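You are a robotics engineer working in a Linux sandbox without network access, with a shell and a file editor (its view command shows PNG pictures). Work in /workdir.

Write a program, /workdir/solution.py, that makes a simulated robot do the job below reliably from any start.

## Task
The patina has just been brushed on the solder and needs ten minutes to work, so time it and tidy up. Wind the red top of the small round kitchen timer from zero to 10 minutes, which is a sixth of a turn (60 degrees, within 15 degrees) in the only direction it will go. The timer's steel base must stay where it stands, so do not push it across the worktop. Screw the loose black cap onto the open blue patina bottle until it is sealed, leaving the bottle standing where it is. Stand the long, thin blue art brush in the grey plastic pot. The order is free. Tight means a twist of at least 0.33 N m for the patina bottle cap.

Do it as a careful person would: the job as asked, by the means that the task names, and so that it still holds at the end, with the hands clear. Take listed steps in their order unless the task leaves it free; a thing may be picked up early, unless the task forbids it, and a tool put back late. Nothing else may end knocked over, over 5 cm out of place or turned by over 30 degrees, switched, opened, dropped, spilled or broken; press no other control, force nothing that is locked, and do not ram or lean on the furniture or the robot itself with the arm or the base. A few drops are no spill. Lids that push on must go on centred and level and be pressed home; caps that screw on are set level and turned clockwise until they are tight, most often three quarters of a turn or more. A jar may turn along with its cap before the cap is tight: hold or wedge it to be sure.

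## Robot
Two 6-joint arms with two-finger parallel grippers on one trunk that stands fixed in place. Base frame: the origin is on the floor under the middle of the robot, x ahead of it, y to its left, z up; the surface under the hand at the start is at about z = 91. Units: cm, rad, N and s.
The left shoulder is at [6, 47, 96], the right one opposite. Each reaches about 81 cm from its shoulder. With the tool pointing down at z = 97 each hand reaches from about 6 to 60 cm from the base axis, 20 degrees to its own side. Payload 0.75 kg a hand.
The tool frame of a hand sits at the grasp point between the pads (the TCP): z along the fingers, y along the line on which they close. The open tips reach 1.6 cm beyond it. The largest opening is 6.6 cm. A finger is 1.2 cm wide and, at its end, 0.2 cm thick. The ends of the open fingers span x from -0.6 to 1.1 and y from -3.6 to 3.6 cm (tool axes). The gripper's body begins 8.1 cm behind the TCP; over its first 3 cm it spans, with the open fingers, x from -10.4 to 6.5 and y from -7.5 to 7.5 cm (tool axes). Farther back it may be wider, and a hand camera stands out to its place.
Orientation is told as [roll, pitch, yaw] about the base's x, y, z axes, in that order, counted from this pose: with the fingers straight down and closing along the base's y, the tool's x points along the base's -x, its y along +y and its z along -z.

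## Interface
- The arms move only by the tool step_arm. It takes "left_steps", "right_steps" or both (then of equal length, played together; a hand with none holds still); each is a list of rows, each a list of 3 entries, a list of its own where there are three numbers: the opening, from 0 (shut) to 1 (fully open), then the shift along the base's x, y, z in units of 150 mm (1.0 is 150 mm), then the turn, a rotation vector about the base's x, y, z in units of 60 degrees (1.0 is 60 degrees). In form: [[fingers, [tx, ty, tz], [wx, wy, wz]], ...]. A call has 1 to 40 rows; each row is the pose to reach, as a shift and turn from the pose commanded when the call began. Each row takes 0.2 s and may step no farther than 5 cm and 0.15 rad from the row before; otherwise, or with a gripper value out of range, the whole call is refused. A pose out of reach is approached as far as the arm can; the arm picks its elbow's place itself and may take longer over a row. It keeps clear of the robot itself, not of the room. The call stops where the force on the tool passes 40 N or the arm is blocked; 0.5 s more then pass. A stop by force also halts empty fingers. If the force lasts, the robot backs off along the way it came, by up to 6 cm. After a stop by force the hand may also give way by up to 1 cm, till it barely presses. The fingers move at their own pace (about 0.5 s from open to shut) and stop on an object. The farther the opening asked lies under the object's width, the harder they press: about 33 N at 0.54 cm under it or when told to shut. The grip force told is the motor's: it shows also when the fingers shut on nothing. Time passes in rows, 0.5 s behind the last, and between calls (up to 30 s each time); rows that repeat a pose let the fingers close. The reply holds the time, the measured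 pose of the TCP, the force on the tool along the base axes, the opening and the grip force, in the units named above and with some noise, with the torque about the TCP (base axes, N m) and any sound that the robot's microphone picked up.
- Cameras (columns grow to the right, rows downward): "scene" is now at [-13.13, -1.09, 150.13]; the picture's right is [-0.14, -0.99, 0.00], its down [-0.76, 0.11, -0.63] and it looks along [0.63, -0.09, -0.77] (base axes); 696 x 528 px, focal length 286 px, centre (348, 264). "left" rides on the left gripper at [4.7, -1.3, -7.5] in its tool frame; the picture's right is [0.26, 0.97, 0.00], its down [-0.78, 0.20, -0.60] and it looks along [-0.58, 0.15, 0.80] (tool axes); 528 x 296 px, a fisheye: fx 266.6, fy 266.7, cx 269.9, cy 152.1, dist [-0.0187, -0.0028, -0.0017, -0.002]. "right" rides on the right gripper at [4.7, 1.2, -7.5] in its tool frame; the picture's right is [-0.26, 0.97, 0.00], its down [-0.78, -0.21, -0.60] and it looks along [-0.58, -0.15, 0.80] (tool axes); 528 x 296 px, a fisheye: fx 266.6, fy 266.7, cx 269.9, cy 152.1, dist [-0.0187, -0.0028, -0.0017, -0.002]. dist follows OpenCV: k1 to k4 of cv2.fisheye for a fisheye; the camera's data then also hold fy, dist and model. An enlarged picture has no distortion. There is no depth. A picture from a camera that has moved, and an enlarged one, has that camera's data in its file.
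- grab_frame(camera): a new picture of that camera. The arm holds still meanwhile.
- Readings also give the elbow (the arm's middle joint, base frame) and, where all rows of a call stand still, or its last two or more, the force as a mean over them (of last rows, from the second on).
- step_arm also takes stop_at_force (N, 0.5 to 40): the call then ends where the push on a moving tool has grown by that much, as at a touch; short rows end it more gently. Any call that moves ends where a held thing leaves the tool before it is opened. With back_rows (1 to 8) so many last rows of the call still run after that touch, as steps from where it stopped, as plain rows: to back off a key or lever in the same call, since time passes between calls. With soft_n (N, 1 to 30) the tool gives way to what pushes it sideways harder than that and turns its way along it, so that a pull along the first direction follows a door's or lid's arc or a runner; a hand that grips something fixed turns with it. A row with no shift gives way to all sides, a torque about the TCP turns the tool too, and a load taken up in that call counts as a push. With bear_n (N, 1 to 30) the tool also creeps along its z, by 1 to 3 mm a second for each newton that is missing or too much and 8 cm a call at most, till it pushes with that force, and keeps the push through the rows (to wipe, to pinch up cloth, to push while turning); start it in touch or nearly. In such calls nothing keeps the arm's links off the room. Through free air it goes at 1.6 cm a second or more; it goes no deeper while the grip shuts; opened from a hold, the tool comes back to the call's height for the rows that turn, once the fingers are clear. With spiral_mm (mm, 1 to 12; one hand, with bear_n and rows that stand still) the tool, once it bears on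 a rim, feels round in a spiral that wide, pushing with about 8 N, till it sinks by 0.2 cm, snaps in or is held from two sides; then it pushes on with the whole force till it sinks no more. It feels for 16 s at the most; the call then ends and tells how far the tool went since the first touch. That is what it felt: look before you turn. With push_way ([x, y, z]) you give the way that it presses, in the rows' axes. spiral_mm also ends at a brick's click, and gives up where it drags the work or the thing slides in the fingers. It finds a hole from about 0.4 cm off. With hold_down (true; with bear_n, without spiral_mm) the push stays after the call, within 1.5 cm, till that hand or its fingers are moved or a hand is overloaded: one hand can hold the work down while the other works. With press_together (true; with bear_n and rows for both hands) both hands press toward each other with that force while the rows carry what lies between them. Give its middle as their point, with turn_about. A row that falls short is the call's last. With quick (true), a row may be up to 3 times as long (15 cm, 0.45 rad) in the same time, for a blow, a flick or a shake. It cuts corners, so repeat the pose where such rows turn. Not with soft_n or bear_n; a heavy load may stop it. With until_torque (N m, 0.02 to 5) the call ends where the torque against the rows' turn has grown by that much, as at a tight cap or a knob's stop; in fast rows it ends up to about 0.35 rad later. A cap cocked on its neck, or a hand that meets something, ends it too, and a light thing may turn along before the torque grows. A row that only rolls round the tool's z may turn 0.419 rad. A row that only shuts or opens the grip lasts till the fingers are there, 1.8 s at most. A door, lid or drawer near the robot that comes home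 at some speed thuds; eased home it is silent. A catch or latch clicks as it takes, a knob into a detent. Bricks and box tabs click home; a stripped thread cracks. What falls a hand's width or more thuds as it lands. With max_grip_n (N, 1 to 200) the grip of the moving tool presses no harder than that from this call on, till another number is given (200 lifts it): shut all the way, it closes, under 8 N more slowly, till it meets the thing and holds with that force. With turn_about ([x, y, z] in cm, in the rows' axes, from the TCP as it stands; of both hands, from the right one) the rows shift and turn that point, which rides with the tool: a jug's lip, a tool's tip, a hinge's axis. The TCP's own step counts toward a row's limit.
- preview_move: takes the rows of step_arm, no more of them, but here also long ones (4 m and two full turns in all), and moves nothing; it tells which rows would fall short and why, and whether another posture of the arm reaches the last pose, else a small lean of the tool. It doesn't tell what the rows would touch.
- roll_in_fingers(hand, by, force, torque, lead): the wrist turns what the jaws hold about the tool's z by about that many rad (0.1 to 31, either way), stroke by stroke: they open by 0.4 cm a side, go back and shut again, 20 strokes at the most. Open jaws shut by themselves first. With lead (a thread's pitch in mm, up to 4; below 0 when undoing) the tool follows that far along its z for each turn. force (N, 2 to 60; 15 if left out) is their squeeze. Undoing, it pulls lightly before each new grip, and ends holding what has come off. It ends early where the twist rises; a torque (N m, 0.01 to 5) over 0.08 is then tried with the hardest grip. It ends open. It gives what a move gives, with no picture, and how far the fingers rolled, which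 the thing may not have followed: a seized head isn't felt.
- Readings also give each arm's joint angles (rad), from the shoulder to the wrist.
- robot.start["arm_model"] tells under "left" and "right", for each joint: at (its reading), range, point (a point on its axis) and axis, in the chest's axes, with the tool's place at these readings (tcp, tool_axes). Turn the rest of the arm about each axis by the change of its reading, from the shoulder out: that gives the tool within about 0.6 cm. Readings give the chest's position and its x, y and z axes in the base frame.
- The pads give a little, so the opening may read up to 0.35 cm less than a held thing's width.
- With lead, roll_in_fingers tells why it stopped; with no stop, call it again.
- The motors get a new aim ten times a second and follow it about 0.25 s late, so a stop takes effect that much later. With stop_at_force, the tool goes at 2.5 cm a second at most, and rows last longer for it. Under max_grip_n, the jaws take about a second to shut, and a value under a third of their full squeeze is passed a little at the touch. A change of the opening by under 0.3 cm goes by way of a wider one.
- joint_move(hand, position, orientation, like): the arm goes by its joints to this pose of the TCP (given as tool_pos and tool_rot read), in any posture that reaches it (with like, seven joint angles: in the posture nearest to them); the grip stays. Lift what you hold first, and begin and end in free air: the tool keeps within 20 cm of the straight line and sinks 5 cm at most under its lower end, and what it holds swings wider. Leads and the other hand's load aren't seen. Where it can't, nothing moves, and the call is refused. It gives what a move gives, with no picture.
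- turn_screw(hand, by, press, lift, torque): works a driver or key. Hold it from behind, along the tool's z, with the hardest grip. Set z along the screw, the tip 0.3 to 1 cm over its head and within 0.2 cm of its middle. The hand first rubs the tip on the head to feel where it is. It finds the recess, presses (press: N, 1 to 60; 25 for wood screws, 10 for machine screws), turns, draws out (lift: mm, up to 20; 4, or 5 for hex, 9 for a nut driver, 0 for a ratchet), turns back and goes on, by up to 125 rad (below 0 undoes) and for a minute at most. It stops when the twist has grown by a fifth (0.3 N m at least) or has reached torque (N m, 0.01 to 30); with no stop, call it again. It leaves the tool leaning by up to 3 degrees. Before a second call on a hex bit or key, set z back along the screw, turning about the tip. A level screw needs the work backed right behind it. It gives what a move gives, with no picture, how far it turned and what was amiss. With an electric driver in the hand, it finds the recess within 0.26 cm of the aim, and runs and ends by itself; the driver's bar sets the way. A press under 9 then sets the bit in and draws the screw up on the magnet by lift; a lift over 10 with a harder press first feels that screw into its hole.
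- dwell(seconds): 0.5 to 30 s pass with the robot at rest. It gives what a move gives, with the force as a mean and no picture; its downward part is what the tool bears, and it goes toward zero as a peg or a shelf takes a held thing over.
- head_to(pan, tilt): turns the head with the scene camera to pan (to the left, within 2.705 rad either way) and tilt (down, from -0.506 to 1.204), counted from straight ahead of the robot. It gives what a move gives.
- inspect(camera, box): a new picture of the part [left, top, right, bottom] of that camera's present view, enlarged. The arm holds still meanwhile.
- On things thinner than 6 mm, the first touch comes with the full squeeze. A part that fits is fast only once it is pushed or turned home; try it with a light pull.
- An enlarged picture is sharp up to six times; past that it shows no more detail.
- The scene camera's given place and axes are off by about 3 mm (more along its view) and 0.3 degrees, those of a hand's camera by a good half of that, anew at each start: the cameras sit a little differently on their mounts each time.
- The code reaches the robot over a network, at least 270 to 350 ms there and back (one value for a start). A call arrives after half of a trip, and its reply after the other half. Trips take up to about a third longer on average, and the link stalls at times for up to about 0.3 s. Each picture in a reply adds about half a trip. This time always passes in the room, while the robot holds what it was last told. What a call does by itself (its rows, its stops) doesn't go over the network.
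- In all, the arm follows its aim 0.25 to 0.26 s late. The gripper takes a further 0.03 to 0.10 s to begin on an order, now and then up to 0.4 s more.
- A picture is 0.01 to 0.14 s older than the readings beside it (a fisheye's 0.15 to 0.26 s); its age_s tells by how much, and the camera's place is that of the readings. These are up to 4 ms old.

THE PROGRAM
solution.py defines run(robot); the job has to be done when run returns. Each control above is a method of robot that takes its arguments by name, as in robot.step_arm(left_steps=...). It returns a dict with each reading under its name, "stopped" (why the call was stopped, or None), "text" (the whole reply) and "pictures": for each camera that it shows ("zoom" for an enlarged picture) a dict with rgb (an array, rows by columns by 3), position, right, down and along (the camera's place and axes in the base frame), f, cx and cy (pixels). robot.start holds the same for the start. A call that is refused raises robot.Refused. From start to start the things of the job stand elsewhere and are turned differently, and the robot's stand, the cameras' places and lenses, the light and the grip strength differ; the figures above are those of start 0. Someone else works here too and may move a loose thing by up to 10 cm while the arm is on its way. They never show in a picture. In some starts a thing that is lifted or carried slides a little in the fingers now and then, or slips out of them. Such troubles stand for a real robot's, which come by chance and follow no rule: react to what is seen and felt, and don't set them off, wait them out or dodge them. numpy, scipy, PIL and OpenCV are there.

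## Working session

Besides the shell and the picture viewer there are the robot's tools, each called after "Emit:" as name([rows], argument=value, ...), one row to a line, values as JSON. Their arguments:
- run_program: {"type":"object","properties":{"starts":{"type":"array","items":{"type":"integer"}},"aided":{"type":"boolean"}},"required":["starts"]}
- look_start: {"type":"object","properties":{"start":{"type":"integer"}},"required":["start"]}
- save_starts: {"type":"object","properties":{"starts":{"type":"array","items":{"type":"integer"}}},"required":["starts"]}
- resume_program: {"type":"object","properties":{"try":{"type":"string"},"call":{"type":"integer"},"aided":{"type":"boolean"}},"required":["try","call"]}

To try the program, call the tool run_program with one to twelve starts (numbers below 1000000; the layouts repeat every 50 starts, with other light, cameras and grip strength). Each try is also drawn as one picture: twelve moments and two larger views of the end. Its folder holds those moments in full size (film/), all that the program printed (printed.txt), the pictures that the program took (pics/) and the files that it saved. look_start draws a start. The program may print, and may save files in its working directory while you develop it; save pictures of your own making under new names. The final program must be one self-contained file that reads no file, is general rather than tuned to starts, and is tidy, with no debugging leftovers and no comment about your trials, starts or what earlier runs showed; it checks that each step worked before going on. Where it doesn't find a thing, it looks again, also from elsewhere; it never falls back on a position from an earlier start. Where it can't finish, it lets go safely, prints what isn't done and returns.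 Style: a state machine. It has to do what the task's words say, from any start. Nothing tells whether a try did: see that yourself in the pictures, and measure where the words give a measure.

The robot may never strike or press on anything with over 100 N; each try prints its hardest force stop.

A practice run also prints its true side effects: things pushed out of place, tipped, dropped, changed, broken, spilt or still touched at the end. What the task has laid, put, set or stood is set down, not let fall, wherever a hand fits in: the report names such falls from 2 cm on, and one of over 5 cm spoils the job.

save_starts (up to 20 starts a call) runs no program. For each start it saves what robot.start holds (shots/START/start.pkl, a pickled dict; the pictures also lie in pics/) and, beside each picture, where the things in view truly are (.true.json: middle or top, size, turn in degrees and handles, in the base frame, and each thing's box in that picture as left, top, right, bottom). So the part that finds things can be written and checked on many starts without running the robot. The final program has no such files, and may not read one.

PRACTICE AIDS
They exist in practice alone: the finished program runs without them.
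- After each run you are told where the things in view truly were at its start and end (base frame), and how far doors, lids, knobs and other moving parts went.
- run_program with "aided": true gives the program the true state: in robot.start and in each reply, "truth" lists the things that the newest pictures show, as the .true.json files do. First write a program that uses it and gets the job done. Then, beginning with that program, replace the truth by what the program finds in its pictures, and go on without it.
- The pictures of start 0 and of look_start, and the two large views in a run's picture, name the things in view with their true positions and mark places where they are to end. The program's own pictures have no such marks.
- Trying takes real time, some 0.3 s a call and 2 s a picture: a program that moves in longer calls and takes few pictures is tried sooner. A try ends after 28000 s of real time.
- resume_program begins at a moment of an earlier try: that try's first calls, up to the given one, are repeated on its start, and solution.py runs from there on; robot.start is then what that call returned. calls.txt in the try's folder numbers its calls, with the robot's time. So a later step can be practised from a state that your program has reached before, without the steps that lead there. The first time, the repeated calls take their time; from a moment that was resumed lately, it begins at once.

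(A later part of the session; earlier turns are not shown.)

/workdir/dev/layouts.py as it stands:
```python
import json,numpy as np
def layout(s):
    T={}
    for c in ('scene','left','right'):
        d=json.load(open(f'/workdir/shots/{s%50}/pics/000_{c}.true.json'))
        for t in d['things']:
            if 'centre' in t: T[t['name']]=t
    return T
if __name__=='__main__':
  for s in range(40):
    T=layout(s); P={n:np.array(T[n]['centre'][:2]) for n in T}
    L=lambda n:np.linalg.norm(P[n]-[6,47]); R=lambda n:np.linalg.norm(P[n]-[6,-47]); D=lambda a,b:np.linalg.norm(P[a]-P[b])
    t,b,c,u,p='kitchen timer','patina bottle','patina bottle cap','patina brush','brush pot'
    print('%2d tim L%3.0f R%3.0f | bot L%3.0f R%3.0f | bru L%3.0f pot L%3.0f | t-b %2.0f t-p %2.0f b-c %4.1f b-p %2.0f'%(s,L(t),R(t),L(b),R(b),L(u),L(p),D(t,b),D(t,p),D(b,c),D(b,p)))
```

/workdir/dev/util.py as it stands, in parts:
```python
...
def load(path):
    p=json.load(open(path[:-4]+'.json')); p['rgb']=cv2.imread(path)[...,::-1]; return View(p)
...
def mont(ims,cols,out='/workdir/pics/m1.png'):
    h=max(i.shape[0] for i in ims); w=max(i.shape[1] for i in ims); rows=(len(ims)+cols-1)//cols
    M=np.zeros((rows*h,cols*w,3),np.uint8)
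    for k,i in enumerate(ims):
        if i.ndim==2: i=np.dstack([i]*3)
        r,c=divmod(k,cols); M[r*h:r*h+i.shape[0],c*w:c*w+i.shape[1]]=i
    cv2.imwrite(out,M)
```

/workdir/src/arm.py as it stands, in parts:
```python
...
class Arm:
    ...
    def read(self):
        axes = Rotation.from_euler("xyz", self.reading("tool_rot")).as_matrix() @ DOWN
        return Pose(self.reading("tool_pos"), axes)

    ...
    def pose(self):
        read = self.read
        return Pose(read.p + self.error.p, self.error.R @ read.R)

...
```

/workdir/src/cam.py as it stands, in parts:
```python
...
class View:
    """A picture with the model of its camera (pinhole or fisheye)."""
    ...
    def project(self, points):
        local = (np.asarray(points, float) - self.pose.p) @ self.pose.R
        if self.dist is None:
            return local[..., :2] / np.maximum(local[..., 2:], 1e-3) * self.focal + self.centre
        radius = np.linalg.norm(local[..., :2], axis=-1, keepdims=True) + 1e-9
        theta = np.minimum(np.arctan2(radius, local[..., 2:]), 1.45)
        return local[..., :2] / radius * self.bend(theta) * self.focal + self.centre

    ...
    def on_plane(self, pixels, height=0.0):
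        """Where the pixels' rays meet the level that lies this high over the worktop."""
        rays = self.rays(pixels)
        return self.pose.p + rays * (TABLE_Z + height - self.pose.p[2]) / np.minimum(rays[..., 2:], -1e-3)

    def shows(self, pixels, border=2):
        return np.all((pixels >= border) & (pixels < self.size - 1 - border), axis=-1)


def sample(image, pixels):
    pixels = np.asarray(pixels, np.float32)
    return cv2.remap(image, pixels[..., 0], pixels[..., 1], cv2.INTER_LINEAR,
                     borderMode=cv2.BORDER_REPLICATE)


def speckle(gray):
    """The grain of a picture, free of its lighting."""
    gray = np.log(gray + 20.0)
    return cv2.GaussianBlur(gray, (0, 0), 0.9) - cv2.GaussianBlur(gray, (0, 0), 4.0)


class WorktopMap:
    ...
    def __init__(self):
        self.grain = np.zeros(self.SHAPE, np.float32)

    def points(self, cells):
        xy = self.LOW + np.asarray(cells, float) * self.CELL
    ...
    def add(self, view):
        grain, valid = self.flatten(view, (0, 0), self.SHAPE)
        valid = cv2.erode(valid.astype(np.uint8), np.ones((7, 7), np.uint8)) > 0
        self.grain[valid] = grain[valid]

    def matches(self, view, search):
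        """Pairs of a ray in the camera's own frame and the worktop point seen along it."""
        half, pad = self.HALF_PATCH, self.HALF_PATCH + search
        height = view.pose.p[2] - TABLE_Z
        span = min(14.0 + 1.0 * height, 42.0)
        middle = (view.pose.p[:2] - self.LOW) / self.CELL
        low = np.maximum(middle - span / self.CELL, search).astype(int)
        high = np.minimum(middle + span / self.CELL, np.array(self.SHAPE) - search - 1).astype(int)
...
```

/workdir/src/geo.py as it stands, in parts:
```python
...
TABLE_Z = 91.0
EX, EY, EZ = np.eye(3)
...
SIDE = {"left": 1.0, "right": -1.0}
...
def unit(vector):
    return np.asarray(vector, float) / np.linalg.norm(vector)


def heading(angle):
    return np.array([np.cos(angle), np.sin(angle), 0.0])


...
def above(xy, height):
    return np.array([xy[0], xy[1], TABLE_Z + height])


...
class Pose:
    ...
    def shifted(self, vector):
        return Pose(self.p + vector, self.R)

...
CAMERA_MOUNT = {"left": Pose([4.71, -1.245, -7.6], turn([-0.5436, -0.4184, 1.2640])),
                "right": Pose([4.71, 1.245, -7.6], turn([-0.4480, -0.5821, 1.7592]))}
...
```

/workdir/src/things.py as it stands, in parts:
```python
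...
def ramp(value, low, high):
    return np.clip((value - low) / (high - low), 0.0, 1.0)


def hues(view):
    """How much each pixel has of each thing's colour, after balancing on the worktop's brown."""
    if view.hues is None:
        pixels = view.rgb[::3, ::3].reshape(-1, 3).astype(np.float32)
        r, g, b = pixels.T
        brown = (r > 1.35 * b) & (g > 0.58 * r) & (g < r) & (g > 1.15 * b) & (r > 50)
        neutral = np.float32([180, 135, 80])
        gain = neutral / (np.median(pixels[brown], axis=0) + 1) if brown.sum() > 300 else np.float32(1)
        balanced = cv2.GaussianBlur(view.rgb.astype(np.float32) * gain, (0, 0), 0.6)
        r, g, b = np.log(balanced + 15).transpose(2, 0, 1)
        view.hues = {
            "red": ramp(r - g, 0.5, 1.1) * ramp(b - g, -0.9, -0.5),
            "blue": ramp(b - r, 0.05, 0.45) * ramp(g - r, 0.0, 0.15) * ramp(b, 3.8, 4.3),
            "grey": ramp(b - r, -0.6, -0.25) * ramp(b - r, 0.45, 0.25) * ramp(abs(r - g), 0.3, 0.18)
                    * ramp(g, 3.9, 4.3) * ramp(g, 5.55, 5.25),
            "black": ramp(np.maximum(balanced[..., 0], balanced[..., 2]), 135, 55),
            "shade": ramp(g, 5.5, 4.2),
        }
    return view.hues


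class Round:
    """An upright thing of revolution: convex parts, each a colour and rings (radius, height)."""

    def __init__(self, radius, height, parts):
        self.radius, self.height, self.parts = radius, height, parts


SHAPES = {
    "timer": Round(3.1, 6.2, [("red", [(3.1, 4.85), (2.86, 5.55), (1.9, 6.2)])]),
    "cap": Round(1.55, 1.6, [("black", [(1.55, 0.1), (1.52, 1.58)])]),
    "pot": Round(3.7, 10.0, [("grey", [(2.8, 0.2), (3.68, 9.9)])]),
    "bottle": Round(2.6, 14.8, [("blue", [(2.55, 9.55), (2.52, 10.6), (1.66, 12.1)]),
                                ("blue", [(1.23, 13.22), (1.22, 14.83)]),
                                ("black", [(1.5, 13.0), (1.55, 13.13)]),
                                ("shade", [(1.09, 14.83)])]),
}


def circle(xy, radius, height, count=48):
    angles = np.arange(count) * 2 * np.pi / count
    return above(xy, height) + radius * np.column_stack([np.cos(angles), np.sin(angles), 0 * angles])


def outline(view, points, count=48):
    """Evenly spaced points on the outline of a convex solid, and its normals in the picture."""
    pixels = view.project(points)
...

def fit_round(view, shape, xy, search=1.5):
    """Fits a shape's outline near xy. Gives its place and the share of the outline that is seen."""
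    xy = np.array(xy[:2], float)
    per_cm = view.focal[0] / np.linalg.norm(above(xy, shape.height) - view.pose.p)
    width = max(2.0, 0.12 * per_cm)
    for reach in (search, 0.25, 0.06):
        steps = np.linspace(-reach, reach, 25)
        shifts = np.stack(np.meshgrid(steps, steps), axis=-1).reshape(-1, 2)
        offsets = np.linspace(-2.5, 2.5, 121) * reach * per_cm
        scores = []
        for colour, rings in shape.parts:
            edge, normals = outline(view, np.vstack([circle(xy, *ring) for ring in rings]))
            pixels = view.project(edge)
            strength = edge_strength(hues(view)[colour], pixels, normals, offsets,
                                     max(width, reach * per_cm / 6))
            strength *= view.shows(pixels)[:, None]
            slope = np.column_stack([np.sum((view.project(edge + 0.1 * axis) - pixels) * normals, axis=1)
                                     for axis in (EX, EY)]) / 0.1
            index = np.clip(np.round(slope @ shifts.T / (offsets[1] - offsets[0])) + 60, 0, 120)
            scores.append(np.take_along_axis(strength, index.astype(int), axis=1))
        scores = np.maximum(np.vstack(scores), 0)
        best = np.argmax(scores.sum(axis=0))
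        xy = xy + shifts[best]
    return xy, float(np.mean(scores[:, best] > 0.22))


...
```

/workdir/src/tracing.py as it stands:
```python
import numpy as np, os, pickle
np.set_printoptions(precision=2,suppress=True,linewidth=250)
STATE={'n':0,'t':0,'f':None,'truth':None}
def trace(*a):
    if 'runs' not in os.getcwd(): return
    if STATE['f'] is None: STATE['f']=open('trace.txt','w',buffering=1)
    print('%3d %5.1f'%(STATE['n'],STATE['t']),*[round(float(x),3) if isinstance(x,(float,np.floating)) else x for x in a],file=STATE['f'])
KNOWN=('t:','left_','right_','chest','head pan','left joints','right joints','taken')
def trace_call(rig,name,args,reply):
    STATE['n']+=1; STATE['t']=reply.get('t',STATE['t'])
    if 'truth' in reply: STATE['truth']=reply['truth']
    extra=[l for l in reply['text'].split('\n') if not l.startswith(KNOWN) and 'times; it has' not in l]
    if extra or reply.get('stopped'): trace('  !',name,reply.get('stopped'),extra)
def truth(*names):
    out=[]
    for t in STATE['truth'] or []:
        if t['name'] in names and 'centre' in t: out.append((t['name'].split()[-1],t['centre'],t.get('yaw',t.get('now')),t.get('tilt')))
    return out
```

View /workdir/pics/m1.png

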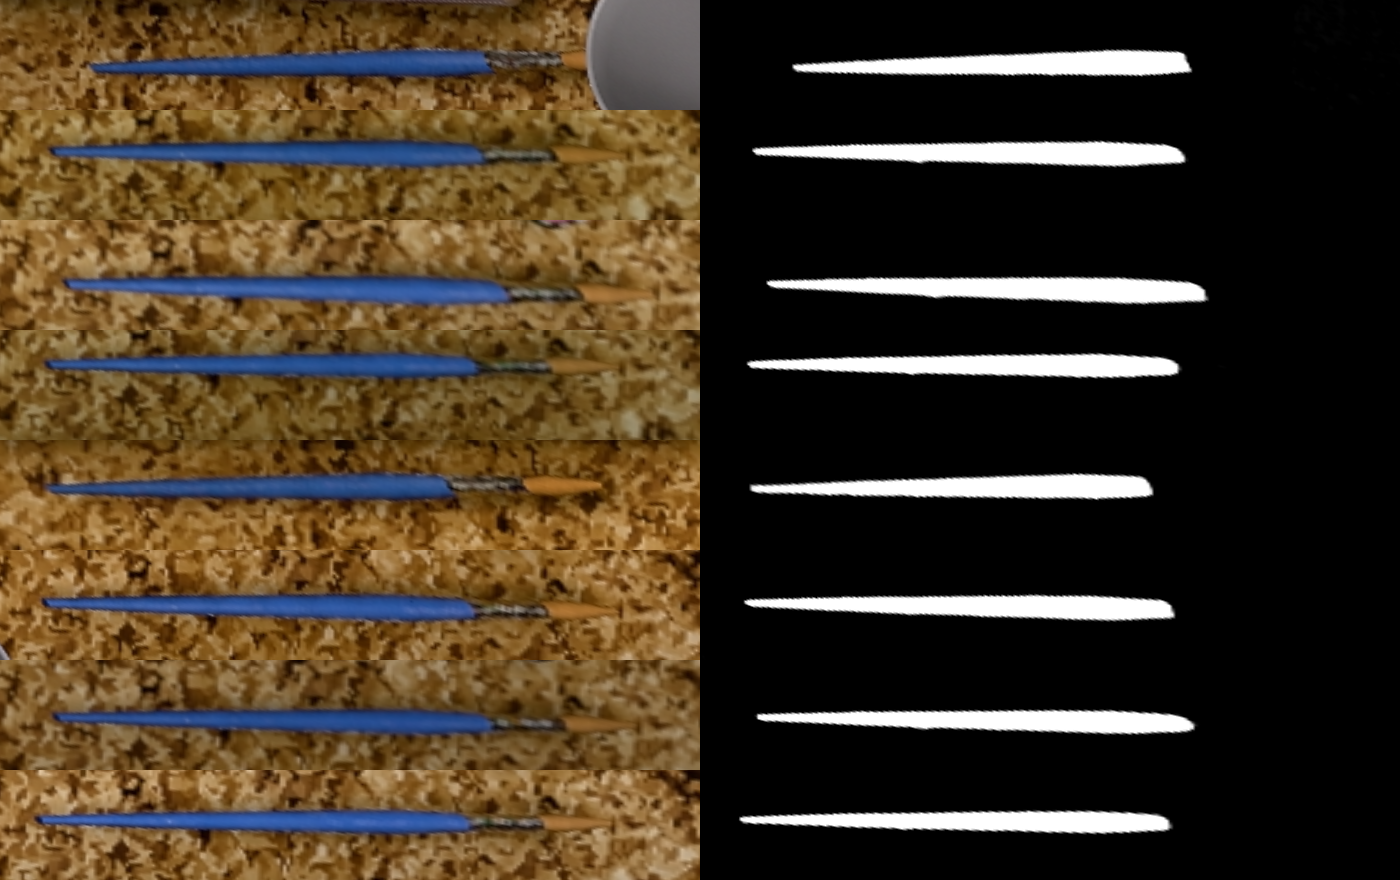

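View /workdir/pics/m2.png

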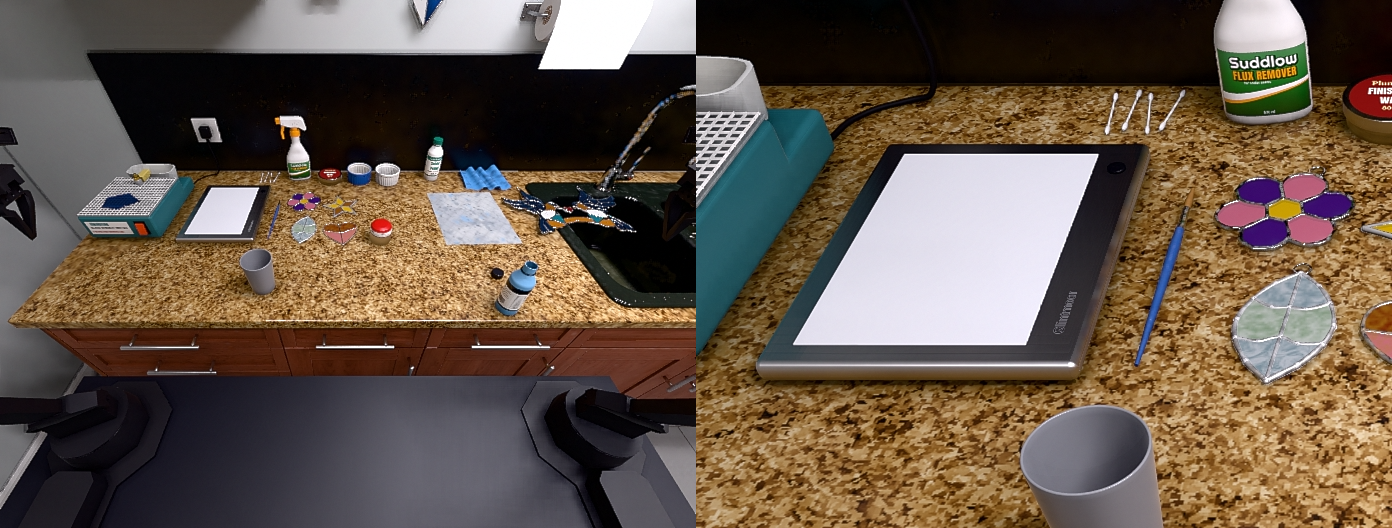

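```bash
cd /workdir && python3 - <<'EOF'
import glob,cv2,sys
sys.path[:0]=['dev']
from util import *
F=sorted(glob.glob('runs/016_start1/pics/*.png'))
Z=[f for f in F if 'zoom' in f and cv2.imread(f).shape[1]==528]; R=[f for f in F if 'right' in f]
print(Z,R)
mont([cv2.imread(Z[-1]),np.vstack([cv2.imread(R[-2]),cv2.imread(R[-1])])],2)
EOF
```

```text
['runs/016_start1/pics/049_zoom.png', 'runs/016_start1/pics/057_zoom.png'] ['runs/016_start1/pics/000_right.png', 'runs/016_start1/pics/035_right.png', 'runs/016_start1/pics/037_right.png', 'runs/016_start1/pics/044_right.png', 'runs/016_start1/pics/048_right.png', 'runs/016_start1/pics/053_right.png', 'runs/016_start1/pics/056_right.png']
```

View /workdir/pics/m1.png

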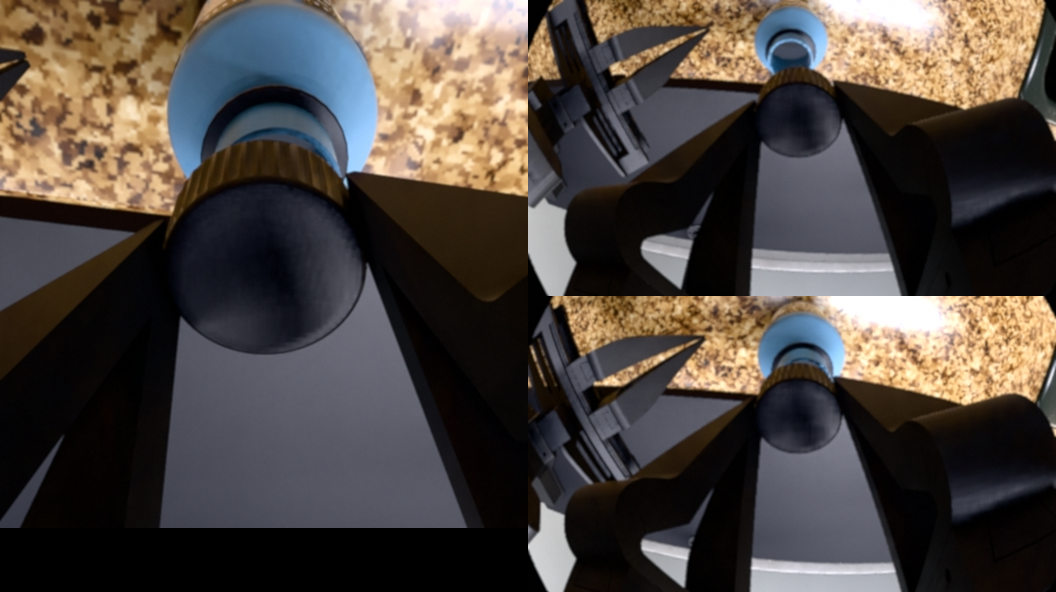

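```bash
cd /workdir && cat > dev/t.py <<'EOF'
from util import *
ims=[]
for hand in ('left','right'):
    A=[];M=[]
    for s in range(40):
        v=load(f'/workdir/shots/{s}/pics/000_{hand}.png'); v.pose=CAMERA_MOUNT[hand]
        g=np.log(v.rgb[...,0].astype(np.float32)+20); row=[]
        for sg in (-1,1):
            x,y=np.meshgrid(np.arange(-1.5,2.0,.025),sg*3.3+np.arange(-1.5,1.5,.025),indexing='ij')
            row.append(sample(g,v.project(np.stack([x,y,0*x+1.6],-1))))
        A.append(row)
    A=np.array(A); D=ramp(A,5.0,4.3).astype(np.float32); mean=D.mean(0); S=[]
    for d in D:
        o=[]
        for k in (0,1):
            sc=cv2.matchTemplate(d[k],mean[k][20:-20,20:-20],cv2.TM_CCOEFF_NORMED); o+=list((np.array(np.unravel_index(sc.argmax(),sc.shape))-20)*.025)
        S.append(o)
    S=np.array(S); print(hand,S.std(0),np.abs(S).max(0),'centre',((S[:,:2]+S[:,2:])/2).std(0))
    ims+=[cv2.resize((np.hstack(m)*255).astype(np.uint8),None,fx=1.4,fy=1.4) for m in (mean,D[0],D[1],D[2])]
mont(ims,4)
EOF
python3 dev/t.py
```

```text
left [ 0.14  0.13  0.13  0.16] [ 0.35  0.25  0.25  0.50] centre [ 0.13  0.11]
right [ 0.19  0.18  0.13  0.12] [ 0.48  0.40  0.40  0.30] centre [ 0.14  0.12]
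```

View /workdir/pics/m1.png

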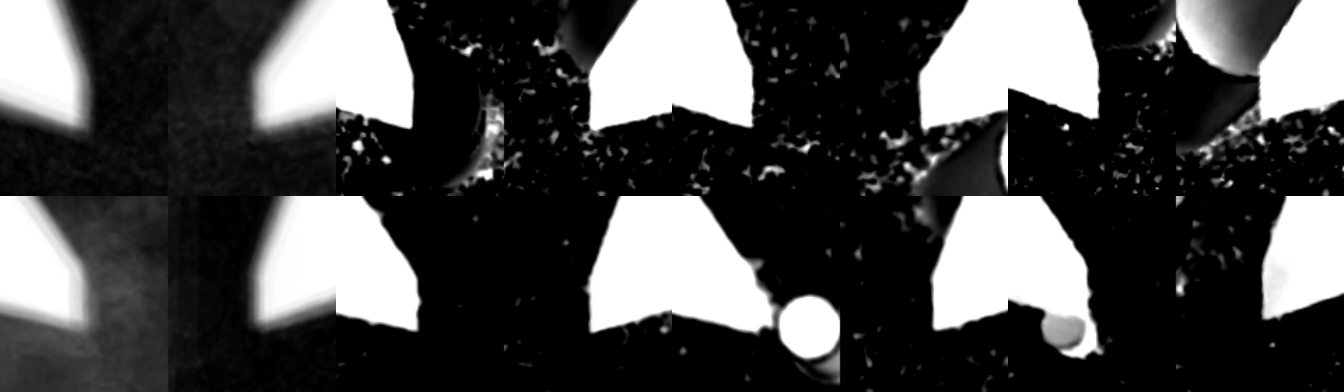

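```bash
cd /workdir && python3 - <<'EOF'
s=open('src/cam.py').read()
s=s.replace('''def speckle(gray):''','''def is_brown(rgb):
    r, g, b = np.moveaxis(rgb.astype(np.float32), -1, 0)
    return (r > 1.35 * b) & (g > 0.58 * r) & (g < r) & (g > 1.15 * b) & (r > 50)


def speckle(gray):''')
s=s.replace('''        self.grain = np.zeros(self.SHAPE, np.float32)
''','''        self.grain = np.zeros(self.SHAPE, np.float32)
        self.granite = np.zeros(self.SHAPE, np.float32)
''')
s=s.replace('''        self.grain[valid] = grain[valid]
''','''        self.grain[valid] = grain[valid]
        pixels = np.round(view.project(self.points(np.argwhere(valid)))).astype(int)
        self.granite[valid] = is_brown(cv2.blur(view.rgb, (9, 9)))[pixels[:, 1], pixels[:, 0]]

    def bare(self, points):
        """The share of the points under which the head saw the bare worktop."""
        cells = (np.asarray(points)[None, :, :2] - self.LOW) / self.CELL
        return float(np.mean(sample(self.granite, cells[..., ::-1])))
''')
open('src/cam.py','w').write(s)

s=open('src/geo.py').read()
s=s.replace('''    return np.asarray(vector, float) / np.linalg.norm(vector)''','''    return np.asarray(vector, float) / np.linalg.norm(vector, axis=-1, keepdims=True)''')
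open('src/geo.py','w').write(s)

s=open('src/things.py').read()
s=s.replace('''        pixels = view.rgb[::3, ::3].reshape(-1, 3).astype(np.float32)
        r, g, b = pixels.T
        brown = (r > 1.35 * b) & (g > 0.58 * r) & (g < r) & (g > 1.15 * b) & (r > 50)
''','''        pixels = view.rgb[::3, ::3].astype(np.float32)
        brown = is_brown(pixels)
''')
a=s.index('class Round:'); b=s.index('def circle(')
s=s[:a]+'''class Round:
    """An upright thing of revolution.

    core: colour, radius and height of a ball that fills its most telling part.
    parts: convex parts, each a colour and rings (radius, height).
    bulk: cylinders (radius, height) that enclose it.
    """

    def __init__(self, core, parts, bulk):
        self.core, self.parts, self.bulk = core, parts, bulk


BOTTLE_SHOULDER = ("blue", [(2.55, 9.55), (2.52, 10.6), (1.66, 12.1)])
TIMER = Round(("red", 2.5, 5.5), [("red", [(3.1, 4.85), (2.86, 5.55), (1.9, 6.2)])], [(3.1, 6.2)])
CAP = Round(("black", 1.55, 0.8), [("black", [(1.55, 0.1), (1.52, 1.58)])], [(1.55, 1.6)])
POT = Round(("grey", 3.2, 5.5), [("grey", [(2.8, 0.2), (3.68, 9.9)])], [(3.7, 10.0)])
OPEN_BOTTLE = Round(("blue", 2.2, 11.3),
                    [BOTTLE_SHOULDER, ("blue", [(1.23, 13.22), (1.22, 14.83)]),
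                     ("black", [(1.5, 13.0), (1.55, 13.13)]), ("shade", [(1.09, 14.83)])],
                    [(2.6, 11.5), (1.6, 14.8)])
CAPPED_BOTTLE = Round(("blue", 2.2, 11.3), [BOTTLE_SHOULDER, ("black", [(1.55, 13.05), (1.52, 15.3)])],
                      [(2.6, 11.5), (1.6, 15.4)])


'''+s[b:]
s=s.replace('''def fit_round(view''','''def colour_patch(view, shape, xy):
    """How well the view shows a patch of the shape's colour and size at each place of a grid."""
    colour, radius, height = shape.core
    centres = np.concatenate([xy, np.full_like(xy[..., :1], TABLE_Z + height)], axis=-1)
    across = unit(np.cross(centres - view.pose.p, EX))
    upward = unit(np.cross(centres - view.pose.p, across))
    score = 0.0
    for angle in np.arange(8) * np.pi / 4:
        spoke = radius * (np.cos(angle) * across + np.sin(angle) * upward)
        inner, outer = view.project(centres + 0.55 * spoke), view.project(centres + 1.7 * spoke)
        score += (sample(hues(view)[colour], inner) - sample(hues(view)[colour], outer)) * view.shows(inner)
    return score / 8


def likely_places(view, shape, count=3):
    """The places on the worktop, best first, where the shape's colour shows."""
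    grid = np.stack(np.mgrid[18:72:0.5, -54:56:0.5], axis=-1)
    score = cv2.GaussianBlur(colour_patch(view, shape, grid), (0, 0), 1.0)
    peaks = (score == cv2.dilate(score, np.ones((15, 15)))) & (score > 0.2)
    return grid[peaks][np.argsort(-score[peaks])[:count]]


def fit_round(view''')
s+='''

BRUSH_LENGTH, HANDLE_LENGTH, BRUSH_RADIUS = 22.5, 16.6, 0.45


class Brush:
    """The tip of the brush's handle and the direction from it to the bristles."""

    def __init__(self, tip, axis):
        self.tip, self.axis = np.array(tip, float), unit(axis)

    def at(self, distance):
        return self.tip + np.multiply.outer(distance, self.axis)

    def moved(self, pose):
        return Brush(pose(self.tip), pose.R @ self.axis)


def find_brush(view, height=BRUSH_RADIUS):
    """The brush lying at this height, known by its thin, tapering blue handle; else None."""
    count, labels, stats, _ = cv2.connectedComponentsWithStats((hues(view)["blue"] > 0.5).astype(np.uint8))
    best, longest = None, 6.0
    for label in np.flatnonzero(stats[1:, cv2.CC_STAT_AREA] > 60) + 1:
        pixels = np.argwhere(labels == label)[:, ::-1]
        points = view.on_plane(pixels, height)
        middle = points.mean(axis=0)
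        axis = np.linalg.eigh(np.cov(points.T))[1][:, -1]
        side = np.cross(EZ, axis)
        along = (points - middle) @ axis
        length = np.ptp(along)
        if not longest < length < HANDLE_LENGTH + 2.5:
            continue
        off = (points - middle) @ side * abs(unit(np.cross(axis, middle - view.pose.p)) @ side)
        part = np.minimum((along - along.min()) / length * 8, 7).astype(int)
        widths = np.array([np.sqrt(12 * np.sum(off[part == k] ** 2) / max(np.sum(part == k), 1)) for k in range(8)])
        if widths[1:4].sum() > widths[4:7].sum():
            axis, along, widths = -axis, -along, widths[::-1]
        if not 0.45 < widths.max() < 1.3 or widths[4:7].mean() < widths[1:4].mean() + 0.05:
            continue
        if length > HANDLE_LENGTH - 1.0:
            start = (along.min() + along.max() - HANDLE_LENGTH) / 2
        else:
            start = along.min() if widths[0] < 0.42 else along.max() - HANDLE_LENGTH
        best, longest = Brush(middle + start * axis, axis), length
    return best


def handle_shows(view, brush, start=0.3, end=HANDLE_LENGTH - 0.5):
    """For points along the handle's line, how much each looks like a thin blue stick."""
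    points = brush.at(np.linspace(start, end, 40))[None]
    side = unit(np.cross(brush.axis, points - view.pose.p))
    on, left, right = [sample(hues(view)["blue"], view.project(points + k * side)) for k in (0, 0.9, -0.9)]
    return np.clip(on - np.maximum(left, right), 0, 1)[0]


def timer_side(view, xy, heights):
    """The side of the timer that faces the camera, unrolled at two columns a degree."""
    facing = np.arctan2(*(view.pose.p[:2] - xy)[::-1])
    spokes = np.array([heading(facing + angle) for angle in np.radians(np.arange(-66, 66, 0.5))])
    points = np.array([above(xy, height) + 3.1 * spokes for height in heights])
    return np.log(sample(view.rgb, view.project(points)).astype(np.float32) + 20)


class Dial:
    """The marks on the timer's scale, and the angle of the base's pointer if that is in sight."""

    def __init__(self, view, xy):
        scale = timer_side(view, xy, np.linspace(3.6, 4.7, 23))[..., 1]
        self.marks = cv2.GaussianBlur(scale, (0, 0), 3.0, sigmaY=1.5) - cv2.blur(scale, (45, 5))
        base = timer_side(view, xy, np.linspace(2.4, 3.0, 7)).mean(axis=0)
        redness = base[:, 0] - base[:, 1]
        seen = redness.max() > np.median(redness) + 0.4
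        self.pointer = np.radians(np.argmax(redness) / 2) if seen else None

    def turn_since(self, earlier, expected):
        """How far the scale has turned clockwise on the base; as its marks repeat, near ties go to expected."""
        shifts = np.arange(-40, 161)
        size = self.marks.shape[1]
        match = np.array([np.corrcoef(earlier.marks[:, max(k, 0):size + min(k, 0)].ravel(),
                                      self.marks[:, max(-k, 0):size - max(k, 0)].ravel())[0, 1] for k in shifts])
        angles = np.radians(shifts / 2)
        trace("   dial", [(shifts[i] / 2, round(match[i], 2)) for i in np.argsort(-match) if match[i] == match[max(i - 16, 0):i + 16].max()][:3], self.pointer, earlier.pointer)  # DEV
        turned = angles[np.argmax(match + 0.3 * (np.abs(angles - expected) < np.radians(8)))]
        if self.pointer is not None and earlier.pointer is not None:
            turned -= earlier.pointer - self.pointer
        return float(turned)


def fit_mount(view, hand):
    """Where a hand's camera sits, from the outline of its fully open fingertips; None if unclear."""
    nominal = CAMERA_MOUNT[hand]
    points, normals = [], []
    for side, (front, back) in ((-SIDE[hand], (0.31, 0.41)), (SIDE[hand], (0.25, 0.72))):
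        corners = np.array([[0.86 - front, 4.25], [0.86, 3.25], [-0.16, 3.31], [-1.16, 3.31 + back]])
        for a, b in zip(corners, corners[1:]):
            inward = unit([b[1] - a[1], a[0] - b[0]])
            points += [(x, side * y, 1.6) for x, y in np.linspace(a, b, 12)[1:-1]]
            normals += [(inward[0], side * inward[1], 0.0)] * 10
    points, normals = np.array(points), np.array(normals)
    light = np.log(view.rgb[..., 0].astype(np.float32) + 60)
    view.pose = nominal
    shift = np.zeros(3)
    for reach in (0.6, 0.1):
        steps = np.linspace(-reach, reach, 21)
        shifts = shift + np.stack(np.meshgrid(steps, steps, steps), axis=-1).reshape(-1, 1, 3)
        contrast = sum(sample(light, view.project(points - shifts - gap * normals))
                       - sample(light, view.project(points - shifts + gap * normals)) for gap in (0.03, 0.07))
        best = np.argmax(np.clip(contrast, 0, 2).sum(axis=1))
        shift = shifts[best, 0]
    return nominal.shifted(shift) if np.mean(contrast[best] > 0.5) > 0.75 else None
'''
open('src/things.py','w').write(s)
EOF
cat > dev/t.py <<'EOF'
from util import *
from layouts import layout
for hand in ('left','right'):
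    M=[fit_mount(load(f'/workdir/shots/{s}/pics/000_{hand}.png'),hand) for s in range(40)]
    S=np.array([m.p-CAMERA_MOUNT[hand].p for m in M if m]); print(hand,len(S),S.mean(0),S.std(0),np.abs(S).max(0),M[1].p-CAMERA_MOUNT[hand].p)
N={'kitchen timer':TIMER,'patina bottle':OPEN_BOTTLE,'patina bottle cap':CAP,'brush pot':POT}
for s in (101,105,107,112,117,122,126,134):
    d=pickle.load(open(f'/workdir/runs/007_start{s}/data3.pkl','rb')); v=View(d['scene']); T=layout(s); t0=time.time()
    print(s,*[np.linalg.norm(likely_places(v,N[n])-T[n]['centre'][:2],axis=1).round(1) for n in N],round(time.time()-t0,2),end=' ')
    for m in d['map']:
        b=find_brush(View(m))
        if b: print('brush',b.at(11.25)-T['patina brush']['centre'],round(np.degrees(np.arctan2(b.axis[1],b.axis[0]))-T['patina brush']['yaw'],1),end='')
    print()
EOF
python3 dev/t.py
```

```text
left 40 [-0.02 -0.02  0.13] [ 0.17  0.11  0.20] [ 0.40  0.23  0.68] [ 0.04  0.07  0.04]
right 38 [-0.04 -0.02  0.10] [ 0.15  0.10  0.20] [ 0.53  0.27  0.60] [-0.19 -0.09  0.25]
101 [  0.40  33.20] [  0.90  44.00  34.90] [  0.70  30.40  78.00] [  1.90   4.20  17.80] 0.08 brush [-0.66 -0.31 -0.05] -0.9brush [-0.64 -0.31 -0.05] -0.8
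105 [  0.10  42.00] [  1.00  23.20  31.30] [  1.10  28.70  77.60] [  1.60  21.30  28.10] 0.07 brush [-0.38 -0.47 -0.05] 0.5brush [  6.11 -82.99  -0.05] 80.6brush [-0.34 -0.47 -0.05] 0.5
107 [ 0.70] [  0.90  50.10  37.40] [ 30.40  41.10  27.50] [  3.80   3.70  59.60] 0.08 brush [ 0.45  0.54 -0.05] 1.1brush [ 0.45  0.54 -0.05] 1.1
112 [  0.10  47.40  43.40] [  1.00  49.10  90.40] [ 76.70  74.60  61.00] [  1.80  53.90  23.70] 0.08 brush [-0.52 -0.78 -0.05] 0.3brush [-0.59 -0.78 -0.05] 0.3
117 [  0.70  51.00  55.80] [  0.40  49.40  30.40] [ 78.90  32.40  30.80] [  3.50   3.70  23.10] 0.08 brush [ 1.33  0.34 -0.05] 359.8brush [ 0.99  0.34 -0.05] 359.6
122 [  1.00  35.80  35.40] [  1.00  32.90  40.00] [  0.70  29.70  78.50] [  3.90   4.40  16.00] 0.08 brush [-0.69  0.09 -0.05] 0.9brush [-0.70  0.09 -0.05] 0.9
126 [  0.60  42.50  39.20] [  0.60  42.00  88.80] [  0.50  74.80  78.50] [  2.80   3.10  33.60] 0.07 brush [-0.16  0.24 -0.05] 0.9brush [-0.04  0.24 -0.05] 0.9
134 [  1.30  27.10] [  1.20  52.50  94.90] [  1.10  63.20  74.00] [  2.40   3.90  58.80] 0.08 brush [-1.12 -0.12 -0.05] 0.4brush [-1.12 -0.11 -0.05] 0.4brush [-0.91 -0.12 -0.05] 0.5
```

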